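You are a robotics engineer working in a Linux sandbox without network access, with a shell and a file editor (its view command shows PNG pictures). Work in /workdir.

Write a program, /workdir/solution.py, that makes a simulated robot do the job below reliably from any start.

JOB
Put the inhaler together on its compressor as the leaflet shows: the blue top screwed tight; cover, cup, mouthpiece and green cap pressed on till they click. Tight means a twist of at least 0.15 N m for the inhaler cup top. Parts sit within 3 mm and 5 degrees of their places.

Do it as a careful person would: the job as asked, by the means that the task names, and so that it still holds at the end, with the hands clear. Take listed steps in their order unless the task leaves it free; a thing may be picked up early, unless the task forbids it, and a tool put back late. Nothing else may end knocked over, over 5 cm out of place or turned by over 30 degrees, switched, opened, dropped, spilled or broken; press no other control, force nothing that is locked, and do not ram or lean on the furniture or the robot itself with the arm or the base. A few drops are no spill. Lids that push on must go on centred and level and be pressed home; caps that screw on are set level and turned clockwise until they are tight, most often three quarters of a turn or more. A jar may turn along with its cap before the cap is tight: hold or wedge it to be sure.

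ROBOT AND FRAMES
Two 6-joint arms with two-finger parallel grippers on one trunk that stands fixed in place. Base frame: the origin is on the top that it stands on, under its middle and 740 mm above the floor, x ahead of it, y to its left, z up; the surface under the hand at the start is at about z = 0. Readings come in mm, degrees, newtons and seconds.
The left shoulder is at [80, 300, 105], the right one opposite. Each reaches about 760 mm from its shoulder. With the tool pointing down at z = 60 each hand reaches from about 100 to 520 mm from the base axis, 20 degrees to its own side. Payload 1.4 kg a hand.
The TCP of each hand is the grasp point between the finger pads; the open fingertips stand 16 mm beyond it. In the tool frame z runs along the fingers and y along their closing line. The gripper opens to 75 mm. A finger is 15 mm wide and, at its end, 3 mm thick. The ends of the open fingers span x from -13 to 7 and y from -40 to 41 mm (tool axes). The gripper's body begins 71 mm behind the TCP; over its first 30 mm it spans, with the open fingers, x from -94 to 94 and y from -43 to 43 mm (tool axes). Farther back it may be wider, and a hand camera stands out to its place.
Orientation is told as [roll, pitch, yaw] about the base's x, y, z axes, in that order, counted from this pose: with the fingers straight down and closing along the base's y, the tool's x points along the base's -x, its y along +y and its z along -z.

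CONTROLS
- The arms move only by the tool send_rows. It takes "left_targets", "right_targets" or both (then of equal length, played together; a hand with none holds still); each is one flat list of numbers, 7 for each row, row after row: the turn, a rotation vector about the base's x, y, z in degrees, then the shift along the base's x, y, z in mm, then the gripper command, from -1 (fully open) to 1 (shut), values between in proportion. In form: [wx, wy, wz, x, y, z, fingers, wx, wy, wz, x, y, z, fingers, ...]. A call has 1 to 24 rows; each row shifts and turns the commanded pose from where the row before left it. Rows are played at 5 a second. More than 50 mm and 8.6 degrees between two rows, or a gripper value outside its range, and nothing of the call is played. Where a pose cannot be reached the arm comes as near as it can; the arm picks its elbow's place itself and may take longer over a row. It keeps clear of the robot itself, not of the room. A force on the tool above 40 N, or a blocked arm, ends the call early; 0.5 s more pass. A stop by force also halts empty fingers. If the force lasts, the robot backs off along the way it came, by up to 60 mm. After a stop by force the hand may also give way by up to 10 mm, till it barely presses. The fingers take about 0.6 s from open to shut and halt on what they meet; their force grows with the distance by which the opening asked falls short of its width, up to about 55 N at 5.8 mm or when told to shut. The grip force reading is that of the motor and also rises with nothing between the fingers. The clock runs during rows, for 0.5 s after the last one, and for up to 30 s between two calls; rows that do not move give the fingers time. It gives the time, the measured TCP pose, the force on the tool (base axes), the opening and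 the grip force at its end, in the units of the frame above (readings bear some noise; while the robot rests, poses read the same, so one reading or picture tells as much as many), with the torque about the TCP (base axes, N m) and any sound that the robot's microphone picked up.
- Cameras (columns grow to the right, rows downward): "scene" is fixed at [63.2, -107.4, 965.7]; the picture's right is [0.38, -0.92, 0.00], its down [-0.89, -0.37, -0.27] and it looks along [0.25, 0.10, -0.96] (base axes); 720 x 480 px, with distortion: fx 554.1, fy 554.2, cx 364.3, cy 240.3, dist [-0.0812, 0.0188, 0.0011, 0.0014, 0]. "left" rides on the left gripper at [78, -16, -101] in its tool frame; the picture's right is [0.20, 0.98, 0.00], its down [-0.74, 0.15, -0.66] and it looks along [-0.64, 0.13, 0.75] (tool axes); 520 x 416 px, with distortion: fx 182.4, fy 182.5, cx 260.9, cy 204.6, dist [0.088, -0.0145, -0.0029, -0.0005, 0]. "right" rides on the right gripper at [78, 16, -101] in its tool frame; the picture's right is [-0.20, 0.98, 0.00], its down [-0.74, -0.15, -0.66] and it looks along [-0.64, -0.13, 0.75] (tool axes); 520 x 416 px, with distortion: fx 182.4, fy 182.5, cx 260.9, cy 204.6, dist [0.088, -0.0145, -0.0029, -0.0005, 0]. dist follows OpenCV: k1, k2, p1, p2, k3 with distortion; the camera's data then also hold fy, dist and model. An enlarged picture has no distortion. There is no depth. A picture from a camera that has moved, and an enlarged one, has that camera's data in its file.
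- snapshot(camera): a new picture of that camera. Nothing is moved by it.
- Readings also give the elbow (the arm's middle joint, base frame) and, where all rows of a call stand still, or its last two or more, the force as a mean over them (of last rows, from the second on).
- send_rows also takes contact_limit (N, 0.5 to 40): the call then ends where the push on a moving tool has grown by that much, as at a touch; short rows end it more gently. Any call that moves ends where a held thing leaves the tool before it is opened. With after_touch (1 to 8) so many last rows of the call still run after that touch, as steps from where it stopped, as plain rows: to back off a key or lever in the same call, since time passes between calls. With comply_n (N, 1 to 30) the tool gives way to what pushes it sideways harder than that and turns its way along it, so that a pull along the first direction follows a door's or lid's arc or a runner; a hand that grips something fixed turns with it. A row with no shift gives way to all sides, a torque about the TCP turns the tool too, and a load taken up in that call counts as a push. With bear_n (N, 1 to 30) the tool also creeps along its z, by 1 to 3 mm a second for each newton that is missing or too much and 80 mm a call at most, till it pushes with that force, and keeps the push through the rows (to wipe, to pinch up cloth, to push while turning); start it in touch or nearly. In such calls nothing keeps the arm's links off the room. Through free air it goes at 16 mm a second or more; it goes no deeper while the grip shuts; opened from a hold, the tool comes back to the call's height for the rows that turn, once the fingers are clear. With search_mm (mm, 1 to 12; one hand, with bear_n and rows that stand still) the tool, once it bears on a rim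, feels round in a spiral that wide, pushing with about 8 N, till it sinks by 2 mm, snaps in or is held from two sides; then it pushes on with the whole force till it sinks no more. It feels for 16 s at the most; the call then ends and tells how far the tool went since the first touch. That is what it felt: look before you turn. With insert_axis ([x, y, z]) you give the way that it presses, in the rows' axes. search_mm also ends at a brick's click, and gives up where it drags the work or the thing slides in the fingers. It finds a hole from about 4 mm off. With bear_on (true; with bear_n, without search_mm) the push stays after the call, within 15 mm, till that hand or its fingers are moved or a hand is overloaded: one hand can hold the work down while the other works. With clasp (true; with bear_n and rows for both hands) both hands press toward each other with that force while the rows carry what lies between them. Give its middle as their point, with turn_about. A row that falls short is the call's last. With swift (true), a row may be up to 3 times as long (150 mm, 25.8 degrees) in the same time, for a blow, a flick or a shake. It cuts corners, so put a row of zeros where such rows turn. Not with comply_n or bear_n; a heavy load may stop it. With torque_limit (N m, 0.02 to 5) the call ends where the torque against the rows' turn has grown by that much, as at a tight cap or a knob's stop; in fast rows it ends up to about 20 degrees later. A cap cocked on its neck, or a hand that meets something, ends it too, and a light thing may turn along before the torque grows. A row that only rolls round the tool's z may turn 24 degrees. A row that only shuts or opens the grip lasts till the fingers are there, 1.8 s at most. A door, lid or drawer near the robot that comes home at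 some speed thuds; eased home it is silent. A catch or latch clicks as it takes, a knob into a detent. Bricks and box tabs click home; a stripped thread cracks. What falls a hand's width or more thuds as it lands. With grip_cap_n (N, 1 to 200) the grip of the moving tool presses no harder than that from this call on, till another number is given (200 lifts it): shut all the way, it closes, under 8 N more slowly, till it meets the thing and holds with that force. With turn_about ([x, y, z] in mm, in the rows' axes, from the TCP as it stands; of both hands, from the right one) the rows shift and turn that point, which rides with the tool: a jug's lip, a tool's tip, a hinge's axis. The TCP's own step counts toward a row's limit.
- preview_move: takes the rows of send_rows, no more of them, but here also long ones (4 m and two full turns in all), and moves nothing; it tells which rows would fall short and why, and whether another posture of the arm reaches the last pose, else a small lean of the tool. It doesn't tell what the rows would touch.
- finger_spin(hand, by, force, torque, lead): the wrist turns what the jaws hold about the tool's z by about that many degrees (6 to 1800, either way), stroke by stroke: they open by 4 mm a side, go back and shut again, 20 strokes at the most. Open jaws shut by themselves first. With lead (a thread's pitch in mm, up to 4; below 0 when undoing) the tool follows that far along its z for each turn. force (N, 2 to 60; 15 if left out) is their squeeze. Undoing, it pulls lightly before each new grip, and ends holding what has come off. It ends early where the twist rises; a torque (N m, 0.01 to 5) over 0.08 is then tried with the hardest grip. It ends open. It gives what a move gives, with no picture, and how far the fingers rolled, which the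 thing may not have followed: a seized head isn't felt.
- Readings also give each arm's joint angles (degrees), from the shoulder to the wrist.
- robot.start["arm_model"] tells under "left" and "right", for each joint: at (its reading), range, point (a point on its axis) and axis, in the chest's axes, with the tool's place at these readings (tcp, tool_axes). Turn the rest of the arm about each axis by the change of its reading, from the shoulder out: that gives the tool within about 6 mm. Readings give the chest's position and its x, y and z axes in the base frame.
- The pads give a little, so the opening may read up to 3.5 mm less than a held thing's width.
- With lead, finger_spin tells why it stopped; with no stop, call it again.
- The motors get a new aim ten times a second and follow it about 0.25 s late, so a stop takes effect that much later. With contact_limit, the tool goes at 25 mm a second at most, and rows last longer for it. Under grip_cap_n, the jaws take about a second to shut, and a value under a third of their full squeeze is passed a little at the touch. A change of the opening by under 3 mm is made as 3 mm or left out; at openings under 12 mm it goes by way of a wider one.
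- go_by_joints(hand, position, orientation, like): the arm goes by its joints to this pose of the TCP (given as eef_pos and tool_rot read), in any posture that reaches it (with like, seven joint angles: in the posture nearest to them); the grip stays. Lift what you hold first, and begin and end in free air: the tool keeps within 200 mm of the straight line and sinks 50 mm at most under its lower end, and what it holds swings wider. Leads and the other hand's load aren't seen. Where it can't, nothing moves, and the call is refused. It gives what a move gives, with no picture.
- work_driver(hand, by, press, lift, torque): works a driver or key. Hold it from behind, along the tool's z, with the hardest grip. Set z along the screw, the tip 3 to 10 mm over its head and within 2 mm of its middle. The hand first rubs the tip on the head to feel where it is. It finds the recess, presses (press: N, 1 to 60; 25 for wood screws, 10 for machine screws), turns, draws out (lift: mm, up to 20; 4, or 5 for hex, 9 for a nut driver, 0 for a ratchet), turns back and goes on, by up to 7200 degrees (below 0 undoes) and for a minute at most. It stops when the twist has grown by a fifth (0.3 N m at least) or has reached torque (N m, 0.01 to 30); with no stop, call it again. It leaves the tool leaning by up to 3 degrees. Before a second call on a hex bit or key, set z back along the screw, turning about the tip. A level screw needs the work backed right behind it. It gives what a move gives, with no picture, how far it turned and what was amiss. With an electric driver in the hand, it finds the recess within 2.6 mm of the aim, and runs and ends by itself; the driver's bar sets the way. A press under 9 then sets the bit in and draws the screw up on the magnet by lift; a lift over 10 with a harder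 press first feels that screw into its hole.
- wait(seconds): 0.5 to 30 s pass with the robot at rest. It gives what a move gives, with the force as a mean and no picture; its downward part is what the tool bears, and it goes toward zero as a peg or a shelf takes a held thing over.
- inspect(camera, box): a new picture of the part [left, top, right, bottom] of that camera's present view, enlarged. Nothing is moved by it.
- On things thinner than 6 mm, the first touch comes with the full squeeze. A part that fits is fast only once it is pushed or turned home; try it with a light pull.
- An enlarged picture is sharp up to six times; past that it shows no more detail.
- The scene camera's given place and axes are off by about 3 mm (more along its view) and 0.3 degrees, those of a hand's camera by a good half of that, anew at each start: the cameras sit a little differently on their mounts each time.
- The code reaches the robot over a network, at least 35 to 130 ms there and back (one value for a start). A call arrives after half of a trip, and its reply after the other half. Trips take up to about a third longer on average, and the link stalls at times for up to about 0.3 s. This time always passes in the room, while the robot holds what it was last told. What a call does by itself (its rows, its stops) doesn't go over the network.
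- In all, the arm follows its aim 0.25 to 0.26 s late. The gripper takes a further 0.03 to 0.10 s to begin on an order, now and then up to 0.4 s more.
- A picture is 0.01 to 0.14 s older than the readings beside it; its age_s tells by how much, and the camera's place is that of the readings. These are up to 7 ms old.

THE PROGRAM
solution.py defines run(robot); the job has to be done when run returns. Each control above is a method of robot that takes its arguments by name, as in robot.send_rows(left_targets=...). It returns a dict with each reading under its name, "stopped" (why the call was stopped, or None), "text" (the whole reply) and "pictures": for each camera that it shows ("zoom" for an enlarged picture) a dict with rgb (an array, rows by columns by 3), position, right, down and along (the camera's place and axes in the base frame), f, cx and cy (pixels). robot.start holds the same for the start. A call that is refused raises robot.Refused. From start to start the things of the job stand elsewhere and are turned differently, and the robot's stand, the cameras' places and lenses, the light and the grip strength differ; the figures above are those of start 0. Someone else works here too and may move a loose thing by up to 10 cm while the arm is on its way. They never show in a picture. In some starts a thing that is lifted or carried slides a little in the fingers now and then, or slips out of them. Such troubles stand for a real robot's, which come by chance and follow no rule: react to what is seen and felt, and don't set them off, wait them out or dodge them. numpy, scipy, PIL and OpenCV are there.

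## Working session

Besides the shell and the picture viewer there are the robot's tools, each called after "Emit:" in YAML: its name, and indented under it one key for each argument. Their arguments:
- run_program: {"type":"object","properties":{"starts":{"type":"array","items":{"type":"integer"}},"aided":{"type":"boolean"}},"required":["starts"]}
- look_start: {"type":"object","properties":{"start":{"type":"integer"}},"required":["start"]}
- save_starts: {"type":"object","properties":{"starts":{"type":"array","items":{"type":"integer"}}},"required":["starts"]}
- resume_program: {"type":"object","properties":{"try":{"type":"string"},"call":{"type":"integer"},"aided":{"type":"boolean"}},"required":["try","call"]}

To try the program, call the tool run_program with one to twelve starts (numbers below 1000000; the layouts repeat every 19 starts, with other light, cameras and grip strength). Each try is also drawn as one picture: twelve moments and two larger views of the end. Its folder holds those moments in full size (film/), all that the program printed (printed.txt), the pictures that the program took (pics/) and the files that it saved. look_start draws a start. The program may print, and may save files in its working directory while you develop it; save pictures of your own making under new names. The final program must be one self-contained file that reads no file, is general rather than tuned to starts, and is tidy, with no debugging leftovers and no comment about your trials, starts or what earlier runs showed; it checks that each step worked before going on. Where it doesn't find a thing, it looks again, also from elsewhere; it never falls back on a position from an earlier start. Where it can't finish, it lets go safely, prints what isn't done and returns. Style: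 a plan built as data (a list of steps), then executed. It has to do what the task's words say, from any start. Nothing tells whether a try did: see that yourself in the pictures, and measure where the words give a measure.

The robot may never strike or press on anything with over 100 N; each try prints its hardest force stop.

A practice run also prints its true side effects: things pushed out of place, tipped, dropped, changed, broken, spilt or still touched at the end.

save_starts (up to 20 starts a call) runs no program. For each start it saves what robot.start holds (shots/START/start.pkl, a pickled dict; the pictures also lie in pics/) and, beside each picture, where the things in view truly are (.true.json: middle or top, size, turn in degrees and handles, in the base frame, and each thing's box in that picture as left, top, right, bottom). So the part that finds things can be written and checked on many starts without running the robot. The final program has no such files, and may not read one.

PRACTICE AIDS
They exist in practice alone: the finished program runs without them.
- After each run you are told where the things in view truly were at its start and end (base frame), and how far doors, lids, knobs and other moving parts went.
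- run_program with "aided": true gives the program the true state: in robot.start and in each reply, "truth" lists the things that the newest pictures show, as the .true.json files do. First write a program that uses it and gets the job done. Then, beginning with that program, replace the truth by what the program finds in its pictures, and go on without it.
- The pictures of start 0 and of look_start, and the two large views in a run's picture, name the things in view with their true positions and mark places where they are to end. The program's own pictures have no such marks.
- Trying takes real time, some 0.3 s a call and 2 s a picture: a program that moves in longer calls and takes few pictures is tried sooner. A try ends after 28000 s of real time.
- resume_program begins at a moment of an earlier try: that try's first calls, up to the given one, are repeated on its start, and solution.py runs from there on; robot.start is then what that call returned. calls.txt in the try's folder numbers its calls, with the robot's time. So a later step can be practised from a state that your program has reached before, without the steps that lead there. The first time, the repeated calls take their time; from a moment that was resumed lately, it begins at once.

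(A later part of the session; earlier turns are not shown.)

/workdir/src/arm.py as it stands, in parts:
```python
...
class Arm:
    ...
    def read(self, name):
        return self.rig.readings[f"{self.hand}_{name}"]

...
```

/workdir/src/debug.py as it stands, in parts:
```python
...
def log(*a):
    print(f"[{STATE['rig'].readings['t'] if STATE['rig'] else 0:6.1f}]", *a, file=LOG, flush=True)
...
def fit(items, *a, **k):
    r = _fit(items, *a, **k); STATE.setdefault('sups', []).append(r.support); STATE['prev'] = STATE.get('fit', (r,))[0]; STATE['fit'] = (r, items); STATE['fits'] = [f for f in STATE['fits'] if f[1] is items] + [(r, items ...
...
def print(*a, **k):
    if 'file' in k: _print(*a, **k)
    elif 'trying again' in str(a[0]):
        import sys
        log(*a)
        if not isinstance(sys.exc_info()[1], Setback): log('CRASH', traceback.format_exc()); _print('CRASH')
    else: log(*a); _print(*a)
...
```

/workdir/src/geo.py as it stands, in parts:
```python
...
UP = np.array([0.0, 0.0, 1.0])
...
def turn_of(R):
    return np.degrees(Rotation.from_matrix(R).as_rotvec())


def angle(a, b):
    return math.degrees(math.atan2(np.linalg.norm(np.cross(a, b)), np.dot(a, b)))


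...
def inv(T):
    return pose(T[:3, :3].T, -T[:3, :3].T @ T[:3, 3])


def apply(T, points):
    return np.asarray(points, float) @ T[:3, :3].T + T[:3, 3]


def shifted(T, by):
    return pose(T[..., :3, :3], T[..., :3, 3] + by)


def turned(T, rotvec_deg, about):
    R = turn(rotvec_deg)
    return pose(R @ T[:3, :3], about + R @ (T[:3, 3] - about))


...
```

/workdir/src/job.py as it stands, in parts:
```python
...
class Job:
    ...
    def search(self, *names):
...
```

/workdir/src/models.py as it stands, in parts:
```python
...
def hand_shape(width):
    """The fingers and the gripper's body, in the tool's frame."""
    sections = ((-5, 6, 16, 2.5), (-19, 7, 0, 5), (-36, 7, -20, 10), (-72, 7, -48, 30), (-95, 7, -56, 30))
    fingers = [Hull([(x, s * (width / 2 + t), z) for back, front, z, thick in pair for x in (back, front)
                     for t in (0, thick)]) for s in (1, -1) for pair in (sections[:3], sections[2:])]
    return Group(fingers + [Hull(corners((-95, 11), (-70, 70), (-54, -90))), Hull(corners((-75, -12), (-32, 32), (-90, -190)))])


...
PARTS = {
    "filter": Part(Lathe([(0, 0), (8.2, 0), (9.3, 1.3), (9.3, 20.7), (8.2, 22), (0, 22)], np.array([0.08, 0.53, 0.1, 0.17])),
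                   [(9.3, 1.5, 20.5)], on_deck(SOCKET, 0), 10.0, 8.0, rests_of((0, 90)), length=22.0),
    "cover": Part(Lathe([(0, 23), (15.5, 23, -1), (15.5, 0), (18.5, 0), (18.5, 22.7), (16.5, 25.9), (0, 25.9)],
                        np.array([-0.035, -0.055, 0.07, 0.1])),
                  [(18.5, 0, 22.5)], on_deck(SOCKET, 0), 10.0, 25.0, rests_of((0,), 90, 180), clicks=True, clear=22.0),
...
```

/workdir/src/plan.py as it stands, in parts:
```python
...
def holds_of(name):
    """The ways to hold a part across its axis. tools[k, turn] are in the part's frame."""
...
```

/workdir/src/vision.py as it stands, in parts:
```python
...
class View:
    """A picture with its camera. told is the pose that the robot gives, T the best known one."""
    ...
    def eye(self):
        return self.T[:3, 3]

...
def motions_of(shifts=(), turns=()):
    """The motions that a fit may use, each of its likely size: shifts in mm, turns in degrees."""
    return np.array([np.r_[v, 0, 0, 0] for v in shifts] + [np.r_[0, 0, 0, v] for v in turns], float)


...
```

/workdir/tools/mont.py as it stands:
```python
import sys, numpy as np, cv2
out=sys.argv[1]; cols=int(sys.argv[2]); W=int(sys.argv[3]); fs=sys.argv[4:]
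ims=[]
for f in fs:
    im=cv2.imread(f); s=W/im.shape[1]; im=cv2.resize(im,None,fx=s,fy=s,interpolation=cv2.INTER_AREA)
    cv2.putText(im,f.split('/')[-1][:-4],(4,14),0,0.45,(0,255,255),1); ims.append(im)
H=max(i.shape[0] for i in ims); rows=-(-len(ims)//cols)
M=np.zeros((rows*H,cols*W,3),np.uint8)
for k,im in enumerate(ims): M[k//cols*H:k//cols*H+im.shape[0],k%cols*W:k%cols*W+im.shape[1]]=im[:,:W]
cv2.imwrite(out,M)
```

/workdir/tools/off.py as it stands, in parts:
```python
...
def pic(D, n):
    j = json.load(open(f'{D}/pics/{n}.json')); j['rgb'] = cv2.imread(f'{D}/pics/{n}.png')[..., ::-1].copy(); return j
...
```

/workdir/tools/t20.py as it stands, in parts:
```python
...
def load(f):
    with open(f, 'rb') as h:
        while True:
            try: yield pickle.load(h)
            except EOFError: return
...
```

```bash
cd /workdir; cat src/debug.py; grep -h "MULTI" runs/02[2-7]_*/log.txt /dev/null | cut -c1-150 | head -60
```

```text
# ================================================================ development only
import pickle, time, traceback
np.set_printoptions(precision=1, suppress=True, linewidth=200)
LOG = open('log.txt', 'w'); T0 = time.time(); STATE = dict(n=0, tag='', truth={}, fits=[], rig=None)
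KEY={'compressor':'compr','filter':'felt','cover':'cover','cup':'medic','cone':'cone','top':'cup top','mouthpiece':'mouth','cap':'valve','board':'board','leaflet':'leaflet'}
def log(*a):
    print(f"[{STATE['rig'].readings['t'] if STATE['rig'] else 0:6.1f}]", *a, file=LOG, flush=True)
def true_of(name):
    for k, o in STATE['truth'].items():
        if KEY[name] in k: return f"{name} true {o['centre']} yaw {o['yaw']} tilt {o['tilt']} z {o['foot_top_z']}"
_call = Rig.call
def call(self, control, **kw):
    STATE['rig'] = self
    r = _call(self, control, **kw)
    STATE['text'] = r['text'] if control == 'send_rows' else STATE.get('text')
    for o in r.get('truth') or (): STATE['truth'][o['name']] = o
    if r.get('heard') or r.get('stopped'):
        log('   >>', control, r.get('stopped'), r.get('heard'))
    return r
Rig.call = call
def overlay(view, things, name, text=''):
    sc = 1.0 if view.f[0] > 400 else 1.5
    im = cv2.resize(view.rgb[..., ::-1], None, fx=sc, fy=sc, interpolation=cv2.INTER_CUBIC).copy()
    for shape, T in things:
        e = visible_edges(view, shape, T, [(s, P) for s, P in things if s is not shape])
        for p, k in zip((view.project(e[:, :3]) + 0.5) * sc - 0.5, e[:, 9]):
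            cv2.circle(im, tuple(np.round(p * 16).astype(int)), 14, [(0,0,255),(0,255,0),(255,0,255),(0,255,255)][int(k)], -1, cv2.LINE_AA, 4)
    if view.eye[2] < 400: im = im[::-1, ::-1].copy()
    STATE['n'] += 1
    for col, th in (((0,0,0),3), ((255,255,255),1)): cv2.putText(im, f"{STATE['n']} {name} {text}", (3, 18), 0, .6, col, th, cv2.LINE_AA)
    cv2.imwrite(f"ov{STATE['n']:03d}.jpg", im)
    return f"ov{STATE['n']:03d}"
def hook(owner, name, after):
    f = owner[name] if isinstance(owner, dict) else getattr(owner, name)
    def g(*a, **k):
        t = time.time(); r = f(*a, **k); after(r, time.time() - t, *a, **k); return r
    if isinstance(owner, dict): owner[name] = g
    else: setattr(owner, name, g)
_view = Eyes.view
def view_(self, *a, **k):
    STATE['view'] = v = _view(self, *a, **k); return v
Eyes.view = view_
def tilt(T): return angle(T[:3, 2], UP)
def a_rec(r, dt, view, world, name, spot, *a, **k):
    if r.T is None: return log(' recognise', name, 'nothing')
    log(' recognise', name, f'{r.score:.2f}', apply(r.T, PARTS[name].shape.centre), f'tilt {tilt(r.T):.0f} dir {bearing(r.T[:3,2]):.0f} {dt:.1f}s', overlay(view, [(SHAPES[name], r.T)], name, f'{r.score:.2f}'), true_of(name) or '')
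hook(globals(), 'recognise', a_rec)
_fit = fit
def fit(items, *a, **k):
    r = _fit(items, *a, **k); STATE.setdefault('sups', []).append(r.support); STATE['prev'] = STATE.get('fit', (r,))[0]; STATE['fit'] = (r, items); STATE['fits'] = [f for f in STATE['fits'] if f[1] is items] + [(r, items)]; return r
def fit_pics(tag):
    r, items = STATE['fit']; views = []
    for it in items:
        if not any(it[0] is v for v in views): views.append(it[0])
    return ' '.join(overlay(v, [(s, r.move @ T) for w, s, T, _ in items if w is v], tag, f'{r.support:.2f}') for v in views)
def a_cor(ok, dt, self, arm, items, others, pivot, noise, enough=0, sign=-1):
    STATE['fit'] = max(STATE['fits'], key=lambda f: f[0].evidence); STATE['fits'] = []
    res = STATE['fit'][0]; tag = 'above' if sign > 0 else 'wide' if noise[0] > 1 else 'close'
    log(' ', tag, arm.hand[0], 'ok' if ok else 'FAIL', f'sup {res.support:.2f} n {res.count:.0f}', apply(res.move, pivot) - pivot, turn_of(res.move[:3, :3]), 'err', arm.error, fit_pics(tag))
hook(Eyes, 'correct', a_cor)
def a_grip(r, dt, self, arm, view=None):
    res, items = STATE['fit']; T = items[0][2]; R = arm.tool[:3, :3]; sups = '/'.join(f"{s:.2f}" for s in STATE['sups'][:2]) + '/'
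    if len(STATE['sups']) > 2: sups += 'MULTI'
    res = res._replace(support=max(STATE['sups']))
    res = res._replace(move=arm.tool @ arm.held.grip @ inv(T)); STATE['fit'] = res, items
    log('  grip', arm.held.name, f'sup {sups}{res.support:.2f} n {res.count:.0f}', (arm.held.grip - STATE['grip0'])[:3, 3], turn_of(arm.held.grip[:3, :3] @ STATE['grip0'][:3, :3].T), 'op', arm.read('opening'), arm.read('finger_force'), fit_pics('grip') if view is None or res.support < .4 else '')
hook(Eyes, 'check_grip', a_grip)
_cg = Eyes.check_grip
def cg(self, arm, view=None):
    STATE['sups'] = []; STATE['grip0'] = arm.held.grip; _cg(self, arm, view)
Eyes.check_grip = cg
def a_plan(m, dt, world, arms, name, **k):
    G = inv(m.start) @ m.pick
    log('plan', name, m.arm.hand, 'final' if m.final else f'via {m.goal[:3,3]} tilt {tilt(m.goal):.0f}', f'w {m.width} alpha {angle(G[:3,2], -UP):.0f} h {G[2,3]:.0f} q', m.arm.joints_at(m.pick).round().astype(int), m.arm.joints_at(m.goal @ inv(m.start) @ m.pick).round().astype(int), f'{dt:.1f}s')
hook(globals(), 'plan_move', a_plan)
hook(globals(), 'plan_drop', lambda m, dt, world, arm: log('DROP', arm.held.name, m.goal[:3, 3], f'tilt {tilt(m.goal):.0f} unseen {arm.held.unseen}'))
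def a_turn(m, dt, world, arms, name):
    G = inv(m.start) @ m.pick
    log('turn', name, m.arm.hand, m.final, f'sweep {m.sweep:.0f} w {m.width} alpha {angle(G[:3,2], -UP):.0f} h {G[2,3]:.0f} q', m.arm.joints_at(m.pick).round().astype(int), m.arm.joints_at(m.goal @ inv(m.start) @ m.pick).round().astype(int), f'{dt:.1f}s')
hook(globals(), 'plan_turn', a_turn)
hook(globals(), 'route', lambda r, dt, *a, **k: log(' route', len(r), f'{dt:.1f}s') if dt > 2 else None)
def true_centre(name):
    return next((o for k, o in STATE['truth'].items() if KEY[name] in k), None)
def snapshot_of(eyes, arm, tag):
    return dict(tag=tag, hand=arm.hand, name=arm.held.name, grip=arm.held.grip, tool=arm.tool, mount=eyes.mounts[arm.hand], opening=arm.read('opening'), cast=eyes.casts[arm.hand], pics=list(STATE['pics'][-(2 if tag == 'seat' else 1):]), places=dict(eyes.world.places), fitted=list(eyes.world.fitted), part=true_centre(arm.held.name), comp=true_centre('compressor'))
STATE['pics'] = []; DUMP = []
_picture = Rig.picture
def picture(self, camera, box=None):
    p = _picture(self, camera, box)
    if camera != 'scene': STATE['pics'] = STATE['pics'][-1:] + [p]
    return p
Rig.picture = picture
def a_seat(_, dt, self, arm, name):
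    h = arm.tool @ arm.held.grip; seat = self.world.seat(name); err = ''
    o, c = true_centre(name), true_centre('compressor')
    if o and c:
        pts = PARTS[name].points; mid = (pts.min(0) + pts.max(0)) / 2
        true_seat = apply(pose(spin(2, c['yaw']), (*c['centre'][:2], 0)), PARTS[name].seat[:3, 3])
        e = apply(h, mid) - seat[:3, 3] - (np.array(o['centre']) - true_seat)
        ahead = unit((seat[:3, 3] - apply(arm.tool, self.mounts[arm.hand][:3, 3])) * (1, 1, 0))
        err = f"ERR {e @ ahead:.1f} {e @ np.cross(UP, ahead):.1f} {e[2]:.1f} truetilt {o['tilt']}" + (f" trueyaw {wrap(o['yaw'] - c['yaw']):.1f}" if name == 'mouthpiece' else '')
    log('seat', name, 'miss', h[:3, 3] - seat[:3, 3], f'tilt {angle(h[:3,2], seat[:3,2]):.1f}', f'yaw {wrap(bearing(h[:3,0]) - bearing(seat[:3,0])):.1f}' if name == 'mouthpiece' else '', err)
    STATE['last_seat'] = snapshot_of(self, arm, 'seat')
def dump(x):
    if STATE['truth']:
        with open('dump.pkl', 'ab') as f: pickle.dump(x, f)
def a_trim(_, dt, self, point, goal, within):
    log('  trim' if self.held else '  atpick', apply(self.tool, point) - goal, 'F', np.array(self.read('contact_force')))
hook(Arm, 'trim', a_trim)
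_ch = Arm.check_hold
def ch(self):
    held = self.held
    try: _ch(self)
    except Setback:
        v = STATE['job'].eyes.view(self.hand, around(self.tool[:3, 3], 35))
        log('  lost', held.name, 'op', self.read('opening'), 'want', held.width, overlay(v, [(SHAPES[held.name], self.tool @ held.grip)], 'lost'), true_of(held.name)); raise
Arm.check_hold = ch
hook(Eyes, 'sight_seat', a_seat)
def a_onseat(r, dt, self, views, name, like=None):
    seat = self.world.seat(name); o, c, tp = true_centre(name), true_centre('compressor'), true_centre('top')
    more = f" trueyaw {wrap(o['yaw'] - c['yaw']):.1f} topyaw {wrap(tp['yaw'] - c['yaw']) if tp else 0:.1f}" if o and c and name == 'mouthpiece' else ''
    if r.T is None: return log('onseat', name, 'none', *[overlay(v, [(SHAPES[name], seat)], 'onseat') for v in views], true_of(name) or '')
    log('onseat', name, f'{r.score:.2f}', r.T[:3, 3] - seat[:3, 3], f'tilt {tilt(r.T):.1f} yaw {wrap(bearing(r.T[:3,0]) - bearing(seat[:3,0])):.1f}', f'{dt:.0f}s', *[overlay(v, [(SHAPES[name], r.T)], 'onseat', f'{r.score:.2f}') for v in views], true_of(name) or '', more)
hook(Eyes, 'find_on_seat', a_onseat)
hook(Eyes, 'find_compressor', lambda r, dt, self, *a: log('compressor', *((self.world.places['compressor'][:3, 3], round(bearing(self.world.places['compressor'][:3, 0]), 1), overlay(STATE['view'], [(SHAPES['compressor'], self.world.places['compressor'])], 'comp')) if 'compressor' in self.world.places else ('none',)), true_of('compressor') or ''))
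_si = Setback.__init__
def si(self, msg): _si(self, msg); log('SETBACK', msg.split('; the comm')[0], *([STATE['text'][:900].replace(chr(10), ' | ')] if 'short' in msg else []))
Setback.__init__ = si
hook(Job, 'stroke', lambda r, dt, self, arm, first, axis, sweep, *a, **k: log('stroke', f'{7.5 * (len(r) - 1)}/{sweep}', 'off', arm.tool[:3, 3] - arm.tool_at(r[-1])[:3, 3], 'F', np.array(arm.read('contact_force')), 'Mz', arm.read('ft_torque')[2], 'op', arm.read('opening'), arm.read('finger_force')))
hook(Job, 'twist_released', lambda r, dt, self, arm, *a: log(f'  twist {r:.2f}', 'Mz after', arm.read('ft_torque')[2], 'op', arm.read('opening')))
_play = Arm.play
def play(self, aims, *a, **k):
    _play(self, aims, *a, **k)
    import sys
    fr = {}; f = sys._getframe()
    while f: fr.setdefault(f.f_code.co_name, f.f_locals); f = f.f_back
    if ('press' in fr or 'settle' in fr or 'face' in fr and 'follow' in fr) and self.held:
        h = self.tool @ self.held.grip
        log('  push', 'dip' if 'dip' in fr else 'stir' if 'stir' in fr else 'line' if 'follow' in fr else fr.get('press', {}).get('force', '-'), h[:3, 3] - STATE['job'].world.seat(self.held.name)[:3, 3], 'F', np.array(self.read('contact_force')), 'op', self.read('opening'))
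Arm.play = play
hook(Job, '__init__', lambda r, dt, self, robot: STATE.update(job=self))
_co = Job.carry_out
def co(self, name, action):
    if name == 'filter': pickle.dump(self.world.places, open('world.pkl', 'wb'))
    _co(self, name, action); log('DONE', name, f'real {time.time() - T0:.0f}')
Job.carry_out = co
_run = run
_print = print
def print(*a, **k):
    if 'file' in k: _print(*a, **k)
    elif 'trying again' in str(a[0]):
        import sys
        log(*a)
        if not isinstance(sys.exc_info()[1], Setback): log('CRASH', traceback.format_exc()); _print('CRASH')
    else: log(*a); _print(*a)
def run(robot):
    try: _run(robot)
    except Exception: log(traceback.format_exc()); _print('CRASH', traceback.format_exc()[-150:])
TRACE = open('trace.txt', 'w')
_play2 = Arm.play
def play2(self, aims, *a, **k):
    import sys
    who = '/'.join(sys._getframe(i).f_code.co_name for i in (1, 2, 3)); q0 = self.q
    try: _play2(self, aims, *a, **k)
    finally:
        f = lambda v: ' '.join(f'{x:6.2f}' for x in v)
        odd = [l for l in STATE['text'].split(chr(10)) if not any(l.startswith(p) for p in ('t:', 'left_', 'right_', 'chest', 'truth', 'heard'))]
        _print(f"{self.rig.readings['t']:6.1f} {self.hand[0]} {who[:28]:28s} lag {f(self.q - self.aim)} | moved {f(self.q - q0)} | slack {f(self.slack)} droop {f(self.droop)}", *odd, file=TRACE, flush=True)
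Arm.play = play2
[ 325.9]   grip top sup 0.35/0.35/MULTI0.41 n 178 [-0.4  0.8  1.2] [-0.3  0.3  0.1] op 42.6 21.9 ov084
[ 664.9]   grip mouthpiece sup 0.13/0.14/MULTI0.57 n 63 [ 2.8 -0.6  1.4] [ -2.  -29.4  -0.1] op 27.4 22.1 ov119
[  58.1]   grip filter sup 0.33/0.37/MULTI0.38 n 111 [2.3 0.9 0.8] [-1.  6. -0.] op 17.9 7.3 ov014
[ 810.4]   grip mouthpiece sup 0.34/0.33/MULTI0.42 n 64 [ 1.2 -3.4 -0. ] [ 5.4  0.7 -3.9] op 28.2 22.2 ov124
[ 395.1]   grip top sup 0.35/0.36/MULTI0.37 n 132 [-1.7  1.  -0.6] [ 0.4  0.6 -0.8] op 21.8 21.2 ov109
[ 860.6]   grip mouthpiece sup 0.29/0.29/MULTI0.33 n 85 [-0.5 -0.1  0.7] [3.8 1.5 2.8] op 20.7 25.3 ov139
[ 878.0]   grip mouthpiece sup 0.31/0.31/MULTI0.39 n 88 [ 0.5  0.1 -0.8] [0.9 1.4 0.5] op 20.7 25.2 ov143
[ 890.2]   grip mouthpiece sup 0.27/0.27/MULTI0.32 n 88 [ 0.3  0.1 -0.3] [3.8 1.2 2.1] op 20.7 25.6 ov147
[ 909.2]   grip mouthpiece sup 0.31/0.33/MULTI0.43 n 76 [-0.6 -0.5  0.4] [ 1.9 -1.5 -0.3] op 20.7 24.9 
[ 921.4]   grip mouthpiece sup 0.33/0.32/MULTI0.43 n 78 [-0.1 -0.  -0.2] [ 1.9 -0.8  0.4] op 20.7 24.9 
[ 234.8]   grip cup sup 0.35/0.34/MULTI0.39 n 109 [ 0.   0.8 -0.1] [-0.3  0.2  0.3] op 36.7 20.9 ov065
[ 248.8]   grip cup sup 0.31/0.32/MULTI0.33 n 109 [-0.1 -0.3  0.3] [ 0.2 -0.1 -0.4] op 36.7 21.0 ov069
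[ 255.0]   grip cup sup 0.23/0.23/MULTI0.24 n 164 [0. 0. 0.] [-0.  0. -0.] op 36.3 26.0 ov073
[ 209.2]   grip cup sup 0.32/0.32/MULTI0.41 n 144 [0.5 0.8 0.2] [-0.3  0.5 -0.3] op 37.0 22.4 
[ 214.5]   grip cup sup 0.32/0.32/MULTI0.42 n 128 [ 0.  0. -0.] [0.  0.1 0. ] op 37.0 22.5 
[ 221.5]   grip cup sup 0.33/0.32/MULTI0.41 n 127 [-0.  0.  0.] [-0.  -0.1 -0. ] op 37.0 22.4 
[ 226.7]   grip cup sup 0.32/0.31/MULTI0.42 n 127 [-0.  0.  0.] [0.  0.1 0. ] op 37.0 22.5 
[ 240.2]   grip cup sup 0.32/0.32/MULTI0.42 n 135 [0. 0. 0.] [-0.  0. -0.] op 37.0 22.9 
[ 415.1]   grip cup sup 0.34/0.34/MULTI0.34 n 120 [-0.3 -0.3  0.6] [0.1 0.  0. ] op 36.8 21.8 ov107
[ 429.2]   grip cup sup 0.35/0.35/MULTI0.35 n 120 [-0.  0.  0.] [-0.  -0.   0.1] op 36.8 21.8 ov111
[ 808.2]   grip cap sup 0.31/0.35/MULTI0.51 n 122 [-9.6  3.1  5.8] [ -1.2 -31.7  -0.4] op 28.1 20.7 ov155
[ 357.6]   grip top sup 0.35/0.35/MULTI0.38 n 163 [0. 0. 0.] [-0.1  0.   0. ] op 42.5 20.5 ov089
[ 373.9]   grip top sup 0.34/0.35/MULTI0.39 n 146 [-0. -0.  0.] [ 0. -0. -0.] op 42.5 20.6 ov093
[ 392.1]   grip top sup 0.33/0.33/MULTI0.38 n 151 [ 0.  -0.  -0.1] [ 0.  0. -0.] op 42.5 20.4 ov101
```

```bash
cd /workdir; for p in filter cover cup cone top mouthpiece cap; do echo -n "$p first grip: "; for f in runs/02[5-7]_*/log.txt; do grep -E "grip $p sup .* ov" $f | head -1 | sed -E 's/.*sup ([0-9.]+)\/.*/\1/' | tr '\n' ' '; done; echo; done; echo; grep -H "above . FAIL" runs/02[4-7]_*/log.txt | sed -E 's/runs\///; s/\/log.txt//' | cut -c1-70 | awk '{print $1, $(NF-7), $(NF-6), $(NF-5), $(NF-4),$(NF-3)}' | head -5; python - <<'E'
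import re,glob,collections
st=collections.defaultdict(list)
for f in sorted(glob.glob('runs/02[4-7]_*/log.txt')):
    L=open(f).read().splitlines()
    for i,l in enumerate(L):
        m=re.search(r'above . (\w+) sup ([\d.]+) n (\d+)',l)
        if m and 'seat' in L[i+1]:
            n=re.search(r'seat (\w+) miss .* ERR (\S+) (\S+) (\S+) truetilt (\d+)',L[i+1])
            if n: st[n[1]].append((float(m[2]),int(m[3]),f[5:16],n[2],n[3],n[4],n[5]))
import numpy as np
for k,v in st.items():
    s=np.array([x[0] for x in v]); print(k,len(v),np.percentile(s,[0,5,25,50,75,100]).round(2))
    for x in sorted(v)[:14]:
        if x[0]<0.3 and x[2]!='027_start64': print('   ',x)
E
```

```text
filter first grip: 0.51 0.67 0.47 0.64 0.71 0.58 0.77 0.58 0.75 0.62 0.64 0.66 0.69 0.65 0.62 0.65 0.70 0.65 0.46 0.63 0.52 0.75 
cover first grip: 0.62 0.61 0.53 0.53 0.58 0.57 0.69 0.45 0.41 0.44 0.66 0.47 0.51 0.44 0.63 0.56 0.43 0.66 0.58 0.60 0.48 0.49 
cup first grip: 0.45 0.49 0.43 0.54 0.38 0.49 0.59 0.47 0.56 0.56 0.39 0.53 0.56 0.55 0.43 0.45 0.44 0.64 0.45 0.48 0.50 0.54 
cone first grip: 0.57 0.50 0.58 0.57 0.71 0.59 0.58 0.50 0.51 0.51 0.52 0.56 0.59 0.52 0.67 0.73 0.53 0.53 0.69 0.69 0.49 0.60 
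top first grip: 0.38 0.40 0.40 0.40 0.40 0.47 0.36 0.37 0.39 0.43 0.40 0.41 0.37 0.39 0.43 0.39 0.48 0.35 0.46 0.35 0.43 
mouthpiece first grip: 0.51 0.57 0.76 0.41 0.49 0.57 0.54 0.51 0.55 0.51 0.51 0.83 0.72 0.63 0.71 0.81 0.78 0.52 0.60 0.63 0.54 
cap first grip: 0.58 0.51 0.40 0.60 0.59 0.64 0.59 0.30 0.53 0.46 0.50 0.53 0.62 0.56 0.51 0.31 0.46 0.54 0.47 0.61 0.58 

024_start48:[ sup 0.39 n 132 [-1.
024_start48:[ sup 0.38 n 123 [-0.7
026_start25:[ sup 0.29 n 106 [-1.1
026_start25:[ sup 0.21 n 107 [-0.7
026_start25:[ sup 0.21 n 102 [-0.2
cup 49 [0.21 0.21 0.38 0.42 0.45 0.54]
    (0.21, 101, '026_start25', '0.6', '-0.1', '-0.5', '2')
    (0.21, 102, '026_start25', '0.3', '-0.3', '-0.8', '2')
    (0.21, 107, '026_start25', '-0.4', '-0.1', '-0.6', '1')
    (0.22, 103, '026_start25', '-0.1', '0.2', '-0.7', '2')
    (0.29, 106, '026_start25', '-0.1', '0.2', '-0.5', '1')
mouthpiece 101 [0.4  0.49 0.54 0.58 0.64 0.71]
cone 16 [0.59 0.59 0.6  0.63 0.65 0.67]
cover 3 [0.65 0.65 0.66 0.67 0.69 0.71]
filter 7 [0.71 0.72 0.74 0.74 0.8  0.84]
top 6 [0.51 0.52 0.56 0.57 0.59 0.62]
cap 12 [0.06 0.07 0.07 0.08 0.09 0.64]
```

```bash
cd /workdir; cat src/find.py; cat tools/off.py; ls runs/027_start64/pics | sed -n '1,6p'; ls runs/027_start64/pics | wc -l; ls runs/027_start64 | grep -v ov; du -sh runs; df -h /workdir | tail -1
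```

```text
# ---------------------------------------------------------------- finding things

CELL = 2.5
TABLE_GRID = np.stack(np.meshgrid(np.arange(40.0, 620.0, CELL), np.arange(-540.0, 540.0, CELL), indexing="ij"), -1)


def from_above(view, z, things=()):
    """The picture's colours laid out on the table's grid at a height, and where it shows that grid."""
    points = np.dstack([TABLE_GRID, np.full(TABLE_GRID.shape[:2], z)])
    coarse = points[::2, ::2]
    seen = view.sees(coarse.reshape(-1, 3), things, 3.0).reshape(coarse.shape[:2])
    return view.sample(view.project(points)), np.kron(seen, np.ones((2, 2), np.float32))


def peaks(score, count, apart):
    """Value, row and column of the highest places of a map."""
    score, found = score.astype(np.float32), []
    for _ in range(count):
        _, value, _, (column, row) = cv2.minMaxLoc(score)
        found.append((value, row, column))
        cv2.circle(score, (column, row), apart, -1e9, -1)
    return found


def best_places(layers, stencil, reach, yaws, count=1):
    """Level poses where maps agree best with a stencil, which gives each map's weights at points of its own frame."""
    n = int(reach / CELL)
    offsets = np.stack(np.meshgrid(*[np.arange(-n, n + 1) * CELL] * 2, indexing="ij"), -1)
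    found = []
    for yaw in yaws:
        weights = stencil(*np.moveaxis(offsets @ spin(2, yaw)[:2, :2], -1, 0))
        score = sum(cv2.filter2D(np.float32(layer), -1, np.float32(w), borderType=cv2.BORDER_CONSTANT)
                    for layer, w in zip(layers, weights))
        found += [(value, pose(spin(2, yaw), (*TABLE_GRID[i, j], 0))) for value, i, j in peaks(score, min(count, 2), 16)]
    best = []
    for _, T in sorted(found, key=lambda f: -f[0]):
        if len(best) < count and all(np.any(np.greater(gap(T, B), (25, 25))) for B in best):
            best.append(T)
    return best


def within(x, y, half):
    return (np.abs(x) < half[0]) & (np.abs(y) < half[1])


def share(mask):
    return mask / mask.sum()


def levelled(T):
    return pose(spin(2, bearing(T[:3, 0])), T[:3, 3] * (1, 1, 0))


def find_board(view):
    """The board's pose and the move that brings the view into agreement with its being level, or None."""
    colours, seen = from_above(view, BOARD_TOP)
    mat = (likeness(colours, MAT * (1, 1, 1.4, 1.4)) - 0.4) * seen
    T, = best_places([mat], lambda x, y: [2.0 * within(x, y, MAT_HALF) - within(x, y, MAT_HALF + 25)], 330,
                     np.arange(-110, -69, 2.0))
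    rough = 1.0 if view.eye[2] > 400 else 3.0
    result = fit([(view, SHAPES["board"], T, 1.0)], motions_of(np.eye(3) * 4 * rough, np.diag([0.3, 0.3, 0.8]) * rough),
                 T[:3, 3], searches=3)
    if result.support < 0.45 or result.count < 50:
        return None
    found = result.move @ T
    return levelled(found), levelled(found) @ inv(found)


def compressor_guesses(view, world):
    """Where a white box with a pale blue disc may stand on the board: white at all its heights, and not so around."""
    def stencil(x, y):
        body, disc = within(x, y, (76, 46)), np.hypot(x - SPIGOT, y) < 21
        rim = within(x, y, (104, 74)) & ~within(x, y, (88, 58))
        return [share(body) - 0.7 * share(rim), 0.5 * share(disc) - 0.5 * share((np.hypot(x - SPIGOT, y) < 36) & ~disc),
                share(body)]

    levels = [from_above(view, z) for z in (18.0, 45.0, DECK)]
    white = np.min([likeness(colours, WHITE * (1, 1, 1.3, 1.3)) * seen + 0.35 * (1 - seen) for colours, seen in levels], 0)
    colours, seen = levels[-1]
    on_board = world.inside_board(np.dstack([TABLE_GRID, 0 * seen])) > -30
    return best_places([white, likeness(colours, PALE_BLUE) * seen, on_board], stencil, 130, range(0, 360, 8), 6)


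def assembly_items(views, world, T):
    """What to fit for the compressor at T with the parts that are on it."""
    members = [("compressor", T, 1.0)] + [(name, T @ PARTS[name].seat, 0.2 if SHAPES[name].clear else 0.6)
                                          for name in world.fitted if name not in ("filter", "cone")]
    return [(view, SHAPES[name], P, weight) for view in views for name, P, weight in members]


def find_leaflet(view, world):
    """The pose of the leaflet's lower edge: where the table's colour gives way to white behind the board."""
    colours, seen = from_above(view, 1.0, world.things(skip=("board", "leaflet")))
    behind = apply(inv(world.places["board"]), np.dstack([TABLE_GRID, 0 * seen]))[..., 1] - BOARD_HALF[1]
    white = (likeness(colours, WHITE * (1, 1, 1.3, 1.3)) - 0.4) * seen * (behind > 4)
    return best_places([white], lambda x, y: [np.sign(y) * within(x, y, (210, 20))], 225, np.arange(-104, -75, 1.5))[0]


def part_spots(view, world, name, height=20.0, count=5):
    """Places on the table, or on the compressor, that look most like a part: round blobs of its colour and size."""
    part = PARTS[name]
    colours, seen = from_above(view, height, world.things(skip=("board", "peg", name)))
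    if height > DECK:
        seen *= world.room(np.dstack([TABLE_GRID, 0 * seen + DECK - 3]), skip=(name,)) < 8
    size = 0.8 * part.bands[0][0] / CELL
    alike = cv2.GaussianBlur(np.float32(likeness(colours, part.shape.colour) * seen), (0, 0), size)
    xx, xy, yy = (cv2.Sobel(alike, -1, 2 - n, n) * size ** 2 / 4 for n in range(3))
    roundness = -(xx + yy) / 2 - np.hypot((xx - yy) / 2, xy)
    return [np.array([*TABLE_GRID[i, j], height]) for value, i, j in peaks(roundness, count, 16) if value > 0.05]


def silhouette(view, shape, T, scale, size):
    mask = np.zeros(size, np.uint8)
    for piece in shape.pieces:
        outline = cv2.convexHull(np.float32((view.project(apply(T, piece)) + 0.5) * scale - 0.5))
        cv2.fillConvexPoly(mask, np.rint(outline * 8).astype(np.int32), 1, shift=3)
    return mask


def fit_resting(view, world, name, T, loose=2.0):
    """Fit a part that lies on the table or the board. Across the board's edge it may lean."""
    part = PARTS[name]
    middle = apply(T, part.shape.centre)
    inside = world.inside_board(apply(T, part.points))
    astride = inside.min() < 2 and inside.max() > -2 or middle[2] > DECK
    upright = abs(T[2, 2]) > 0.7
    turns = list(np.eye(3)[:2] * (7.0 if astride else 0.7))
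    if not (upright and part.round):
        turns += [UP * 2.5 * loose] + ([] if part.round or upright else [T[:3, 2] * 3.0])
    motions = motions_of(np.diag([loose, loose, 2.5 if astride else 1.0]), turns)
    return fit([(view, part.shape, T, 1.0)], motions, middle, world.things(skip=(name,)))


Sighting = namedtuple("Sighting", "T score")


def recognise(view, world, name, spot, guesses=(), reach=30.0):
    """Try a part near a spot in all the ways it can rest; the best of them, with a score from 0 to 1."""
    part = PARTS[name]
    scale = min(1.0, np.linalg.norm(spot - view.eye) / view.f[0] / 0.9)
    alike = cv2.resize(np.float32(likeness(view.features, part.shape.colour)), None, fx=scale, fy=scale,
                       interpolation=cv2.INTER_AREA)
    pixels = (np.indices(alike.shape)[::-1].reshape(2, -1).T + 0.5) / scale - 0.5
    on_level = view.on_level(pixels, spot[2])
    seen = view.sees(on_level, world.things(skip=(name, "board", "peg"))).reshape(alike.shape)
    alike = np.where(seen, alike, np.float32(0.3))
    allowed = (np.linalg.norm(on_level - spot, axis=1) < reach).reshape(alike.shape)

    def stencil(T):
        inner = silhouette(view, part.shape, T, scale, alike.shape)
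        band = cv2.dilate(inner, np.ones((9, 9), np.uint8)) - inner
        return np.float32(inner / max(inner.sum(), 1) - 0.7 * band / max(band.sum(), 1))

    starts = [(T, 1.0) for T in guesses]
    for R, height, likely in part.rests:
        tries = []
        for yaw in range(0, 360, 360 if part.round and abs(R[2, 2]) > 0.99 else 12):
            T = pose(spin(2, yaw) @ R, UP * (height + world.level(spot)))
            T = shifted(T, (spot - apply(T, part.shape.centre)) * (1, 1, 0))
            middle = apply(T, part.shape.centre)
            weights = stencil(T)
            anchor = np.rint((view.project(middle) + 0.5) * scale - 0.5).astype(int)
            x, y, w, h = cv2.boundingRect(np.uint8(weights != 0))
            if not (x <= anchor[0] < x + w and y <= anchor[1] < y + h):
                continue
            score = cv2.filter2D(alike, -1, weights[y:y + h, x:x + w], anchor=tuple((anchor - (x, y)).tolist()))
            value, row, column = peaks(np.where(allowed, score, -1), 1, 1)[0]
            uv = view.project(middle) + ((column, row) - anchor) / scale
            lift = world.level(view.on_level(uv, middle[2])) - world.level(spot)
            tries.append((value, shifted(T, view.on_level(uv, middle[2] + lift) - middle)))
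        kept = []
        for _, T in sorted(tries, key=lambda t: -t[0]):
            if len(kept) < (4 if part.shape.clear else 2) and all(gap(T, K)[1] > 30 for K in kept):
                kept.append(T)
        starts += [(T, likely) for T in kept]
        if kept and R[2, 2] > 0.99 and abs(world.inside_board(kept[0][:3, 3])) < part.shape.radius:
            starts.append((turned(kept[0], np.cross(UP, world.off_board(spot)) * 16, apply(kept[0], part.shape.centre)), likely))
    best = Sighting(None, 0.0)
    for T, likely in starts:
        result = fit_resting(view, world, name, T)
        T = result.move @ T
        points = apply(T, part.points)
        shown = view.sees(points, world.things(skip=(name, "board", "peg"))).mean()
        score = 0.7 * result.support + 0.4 * np.sum(alike * stencil(T)) - 0.08 * (1 - likely)
        score *= min(1.0, 0.3 + shown)
        if score > best.score:
            best = Sighting(T, score)
    return best
"""helpers: load solution.py (no debug) and saved pictures of runs"""
import json, pickle, os, glob, re, sys, numpy as np, cv2
src = ''.join(open(f'/workdir/src/{n}.py').read() for n in 'geo vision models arm find plan eyes job'.split())
exec(compile(src, 'sol', 'exec'))
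np.set_printoptions(precision=2, suppress=True, linewidth=200)
def pic(D, n):
    j = json.load(open(f'{D}/pics/{n}.json')); j['rgb'] = cv2.imread(f'{D}/pics/{n}.png')[..., ::-1].copy(); return j
class Still:
    class Refused(Exception): pass
    def __init__(s, D, n=None):
        s.D, s.n = D, n; s.start = pickle.load(open('/workdir/shots/12/start.pkl', 'rb'))
        s.start['pictures'] = {c: pic(D, '000_' + c) for c in ('scene', 'left', 'right')}
    def snapshot(s, camera): return {'pictures': {camera: pic(s.D, s.n)}}
def parked_job(D, n):
    job = Job(Still(D, n))
    for arm in job.arms: arm.told = chain(arm.hand, job.parkings(arm)[0])[0]
    wide = job.eyes.view('scene'); found = find_board(wide); job.world.put('board', found[0]); job.eyes.lenses['scene'].T = wide.T = found[1] @ wide.T; job.eyes.balance('scene', wide)
    places = pickle.load(open(f'{D}/world.pkl', 'rb')); job.world.places.update(places)
    return job, wide
000_left.json
000_left.png
000_right.json
000_right.png
000_scene.json
000_scene.png
898
calls.txt
film
film.png
log.txt
pics
printed.txt
solution.py
trace.txt
world.pkl
7.6G	runs
/dev/vda        252G  9.2G   72G  12% /
```

```bash
cd /workdir; awk '$0 ~ / (80[0-9]|81[0-9]|82[0-9])\.[0-9]/' runs/027_start64/calls.txt | cut -c1-160 | head -30; head -3 runs/027_start64/calls.txt | cut -c1-200; cat runs/027_start64/pics/000_left.json
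```

```text
440 801.7 s send_rows
441 803.3 s send_rows
442 805.4 s send_rows
443 806.2 s send_rows
444 808.2 s send_rows
445 808.3 s inspect
446 808.6 s inspect
447 819.4 s send_rows
448 821.7 s send_rows
449 822.5 s go_by_joints
450 822.6 s snapshot
451 823.0 s inspect
452 823.6 s inspect
453 826.3 s send_rows
454 827.9 s send_rows
455 829.5 s send_rows
1 0.8 s go_by_joints
2 6.3 s send_rows
3 7.1 s go_by_joints
{"position": [322.2, 279.2, 216.8], "right": [-0.2086, 0.9779, -0.0069], "down": [0.745, 0.1635, 0.6467], "along": [0.6336, 0.1297, -0.7627], "f": 182.4, "cx": 260.9, "cy": 204.6, "fy": 182.5, "dist": [0.088, -0.0145, -0.0029, -0.0005, 0], "model": "radial", "age_s": 0.038}
```

```bash
cd /workdir; ls runs/027_start64/pics | grep -E "^(44[0-9]|45[0-3]|46[0-9])_.*png"; cat > tools/t32.py <<'E'
exec(open('/workdir/tools/off.py').read())
D='runs/027_start64'
st=pickle.load(open('shots/64/start.pkl','rb'))
class R:
    class Refused(Exception): pass
    start=st
job=Job(R()); mount=job.eyes.mounts['left']
def vw(n):
    v=View(pic(D,n)); v.T=mount.copy(); v.screens=[(hand_shape(28.1),np.eye(4))]; return v
part=PARTS['cap']
H=holds_of('cap')
al=np.array([angle(T[0,:3,2],-UP) for T in H.tools]); 
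ks=[k for k in range(len(al)) if abs(al[k]-20)<1 and abs(H.tools[k,0,2,3]-19)<0.6]
x,y,z=np.eye(3)
def tried(view,P,slide):
    turns=[x*1.2,y*5*slide,z*1.2]
    r=fit([(view,part.shape,P,1.0)],motions_of([x*2.2*slide,y*1.2,z*2.2*slide],turns),np.zeros(3))
    return r._replace(move=r.move@P)
ims=[]
for k in ks:
    G=inv(H.tools[k,0]); print('nominal',G[:3,3],G[:3,2])
    for n in sys.argv[1:]:
        v=vw(n)
        res=[(tried(v,G,1.0),'1'),(tried(v,G,3.0),'3')]+[(tried(v,shifted(turned(G,y*s,np.zeros(3)),z*o),1.6),f'{s}/{o}') for s in range(-54,55,18) for o in (0,7)]
        for r,t in res:
            if r.support>0.28: print(n,t,f'{r.support:.2f} n {r.count:.0f}',apply(r.move,part.shape.centre)-apply(G,part.shape.centre),turn_of(r.move[:3,:3]@G[:3,:3].T))
E
python tools/t32.py 445_zoom 446_zoom 451_zoom 2>&1 | head -70
```

```text
440_zoom.png
442_right.png
443_zoom.png
444_zoom.png
450_right.png
451_zoom.png
452_zoom.png
464_right.png
465_zoom.png
466_zoom.png
nominal [-5.56  0.   18.2 ] [ 0.34  0.   -0.94]
Traceback (most recent call last):
  File "/workdir/tools/t32.py", line 23, in <module>
    v=vw(n)
  File "/workdir/tools/t32.py", line 9, in vw
    v=View(pic(D,n)); v.T=mount.copy(); v.screens=[(hand_shape(28.1),np.eye(4))]; return v
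           ~~~^^^^^
  File "<string>", line 7, in pic
FileNotFoundError: [Errno 2] No such file or directory: 'runs/027_start64/pics/445_zoom.json'
```

```bash
cd /workdir; python - <<'E'
import os,re
D='runs/027_start64'
calls=[l.split() for l in open(D+'/calls.txt')]
pc=[c for c in calls if c[3] in('inspect','snapshot')]
fs=sorted(f for f in os.listdir(D+'/pics') if f.endswith('png') and not f.startswith('000'))
fs.sort(key=lambda f:int(f.split('_')[0]))
print(len(pc),len(fs),fs[:8],pc[:8])
for c,f in zip(pc,fs):
    if 795<float(c[1])<842: print(c,f)
E
```

```text
446 446 ['008_scene.png', '009_zoom.png', '010_zoom.png', '011_zoom.png', '012_zoom.png', '013_zoom.png', '014_zoom.png', '015_zoom.png'] [['6', '14.1', 's', 'snapshot'], ['7', '15.3', 's', 'inspect'], ['8', '16.1', 's', 'inspect'], ['9', '16.8', 's', 'inspect'], ['10', '17.4', 's', 'inspect'], ['11', '18.4', 's', 'inspect'], ['12', '19.0', 's', 'inspect'], ['13', '20.3', 's', 'inspect']]
['438', '798.5', 's', 'snapshot'] 489_left.png
['439', '798.8', 's', 'inspect'] 490_zoom.png
['445', '808.3', 's', 'inspect'] 497_zoom.png
['446', '808.6', 's', 'inspect'] 498_zoom.png
['450', '822.6', 's', 'snapshot'] 502_left.png
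['451', '823.0', 's', 'inspect'] 503_zoom.png
['452', '823.6', 's', 'inspect'] 504_zoom.png
['462', '839.4', 's', 'snapshot'] 514_left.png
['463', '839.7', 's', 'inspect'] 515_zoom.png
['464', '840.4', 's', 'inspect'] 516_zoom.png
```

```bash
cd /workdir; python tools/t32.py 497_zoom 498_zoom 503_zoom 2>&1 | head -70; python tools/mont.py /tmp/m.png 3 520 runs/027_start64/pics/{497,498,503}_zoom.png
```

```text
nominal [-5.56  0.   18.2 ] [ 0.34  0.   -0.94]
497_zoom 1 0.35 n 113 [-2.87  2.68  2.41] [-1.21  1.16 -0.37]
497_zoom 3 0.35 n 108 [-0.84  2.48 -4.97] [-1.28  0.15 -0.41]
497_zoom -54/7 0.30 n 111 [-9.01  2.97  9.26] [ -1.14 -39.07  -0.29]
497_zoom -18/0 0.48 n 87 [-6.57  3.03  6.23] [  0.07 -14.67   0.09]
497_zoom -18/7 0.43 n 92 [-7.05  3.9   6.65] [ -1.48 -24.98  -0.69]
497_zoom 0/0 0.35 n 112 [-2.9   2.68  2.46] [-1.28  1.14 -0.39]
497_zoom 0/7 0.47 n 88 [-6.79  3.04  6.51] [ -0.11 -14.34   0.14]
497_zoom 18/0 0.33 n 111 [-2.81  2.65  2.34] [-1.23  1.4  -0.58]
497_zoom 18/7 0.35 n 113 [-2.84  2.61  2.38] [-1.28  1.4  -0.6 ]
498_zoom 1 0.35 n 108 [-2.58  2.59  2.04] [-1.24  1.53 -0.37]
498_zoom 3 0.36 n 108 [-2.79  2.62  2.35] [-1.2   1.36 -0.36]
498_zoom -54/7 0.37 n 103 [-1.15  2.76 -2.74] [ -0.37 -46.01   0.18]
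498_zoom -36/0 0.38 n 103 [-0.44  2.56 -4.34] [ -0.79 -39.42  -0.62]
498_zoom -36/7 0.46 n 82 [-6.32  3.76  5.57] [ -1.76 -23.43  -0.39]
498_zoom -18/0 0.49 n 82 [-6.41  2.99  6.  ] [ -0.11 -15.01   0.01]
498_zoom -18/7 0.47 n 84 [-6.67  3.75  6.1 ] [ -1.72 -23.63  -0.82]
498_zoom 0/0 0.35 n 108 [-2.72  2.6   2.23] [-1.2   1.41 -0.36]
498_zoom 0/7 0.42 n 85 [-6.15  3.02  5.93] [ -0.84 -12.41  -0.29]
498_zoom 18/0 0.34 n 108 [-2.49  2.53  1.93] [-1.01  1.86 -0.47]
498_zoom 18/7 0.40 n 96 [-7.45  4.02  7.1 ] [-1.47  4.65 -0.55]
498_zoom 36/0 0.29 n 88 [ 0.22  0.49 -5.16] [ 0.25 37.95  0.01]
503_zoom 1 0.43 n 121 [-1.87  2.17  1.04] [0.36 2.14 0.16]
503_zoom 3 0.41 n 116 [-2.02  2.21  1.27] [0.21 2.12 0.11]
503_zoom -54/0 0.34 n 90 [-1.09  1.77  1.57] [ -0.91 -49.23  -0.81]
503_zoom -54/7 0.44 n 105 [-8.25  4.22  9.32] [ -1.55 -38.11  -0.35]
503_zoom -36/0 0.34 n 92 [-2.12  1.54  2.07] [ -0.05 -25.69   0.  ]
503_zoom -36/7 0.39 n 92 [-5.3   3.46  4.82] [ -2.26 -25.64  -0.82]
503_zoom -18/0 0.42 n 86 [ 0.02  1.06 -1.54] [ -0.24 -18.96  -0.12]
503_zoom -18/7 0.46 n 88 [-6.59  2.98  6.24] [ -0.14 -15.06   0.24]
503_zoom 0/0 0.43 n 121 [-1.9   2.18  1.09] [0.32 2.15 0.14]
503_zoom 0/7 0.40 n 113 [-2.44  2.44  1.89] [-0.72  1.72 -0.1 ]
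503_zoom 18/0 0.42 n 116 [-2.01  2.21  1.25] [0.19 2.14 0.14]
503_zoom 36/0 0.38 n 109 [-2.68  2.05  1.46] [ 0.31 11.92  0.19]
nominal [ 5.56  0.   18.2 ] [-0.34  0.   -0.94]
497_zoom 3 0.34 n 108 [-10.82   2.77   3.45] [ -0.96 -29.72  -0.19]
497_zoom -54/0 0.45 n 88 [-13.12   3.06   6.17] [ -0.08 -54.08  -0.07]
497_zoom -54/7 0.42 n 92 [-14.38   3.5    7.85] [ -1.4  -48.64   0.12]
497_zoom -36/0 0.36 n 113 [-9.49  2.67  2.43] [ -1.34 -38.82  -0.06]
497_zoom -36/7 0.34 n 113 [-9.52  2.64  2.47] [ -1.5  -38.79   0.03]
497_zoom -18/0 0.35 n 110 [-10.9    2.75   3.53] [ -1.1  -30.01  -0.05]
497_zoom -18/7 0.37 n 112 [-9.55  2.69  2.52] [ -1.42 -38.81  -0.28]
498_zoom 3 0.28 n 89 [-6.94  0.79 -4.4 ] [ 0.32 -2.59 -0.12]
498_zoom -54/0 0.37 n 109 [-9.44  2.63  2.36] [ -1.3  -38.92   0.14]
498_zoom -54/7 0.48 n 83 [-13.13   3.02   6.21] [ -0.33 -54.44   0.11]
498_zoom -36/0 0.36 n 108 [-9.29  2.61  2.2 ] [ -1.33 -38.48  -0.05]
498_zoom -36/7 0.38 n 108 [-9.5   2.65  2.48] [ -1.4  -38.75   0.03]
498_zoom -18/0 0.35 n 106 [-10.53   2.69   3.17] [ -1.26 -29.15  -0.03]
498_zoom -18/7 0.47 n 102 [-15.58   4.13   8.99] [ -1.3  -37.47  -0.26]
498_zoom 0/0 0.29 n 88 [-7.15  0.9  -4.13] [ 0.37 -2.7  -0.13]
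503_zoom 3 0.37 n 109 [-9.35  2.02  1.53] [  0.18 -28.14  -0.01]
503_zoom -54/0 0.43 n 86 [-6.58  1.03 -1.5 ] [ -0.13 -58.23  -0.05]
503_zoom -54/7 0.46 n 88 [-13.28   2.98   6.39] [ -0.19 -54.36   0.13]
503_zoom -36/0 0.42 n 116 [-8.61  2.21  1.25] [  0.23 -37.88  -0.04]
503_zoom -36/7 0.42 n 116 [-8.68  2.23  1.36] [  0.1  -37.93   0.04]
503_zoom -18/0 0.39 n 110 [-9.36  2.01  1.56] [ -0.21 -28.32  -0.03]
503_zoom 0/0 0.30 n 91 [-8.09  1.44 -0.75] [ -0.33 -17.88  -0.01]
```

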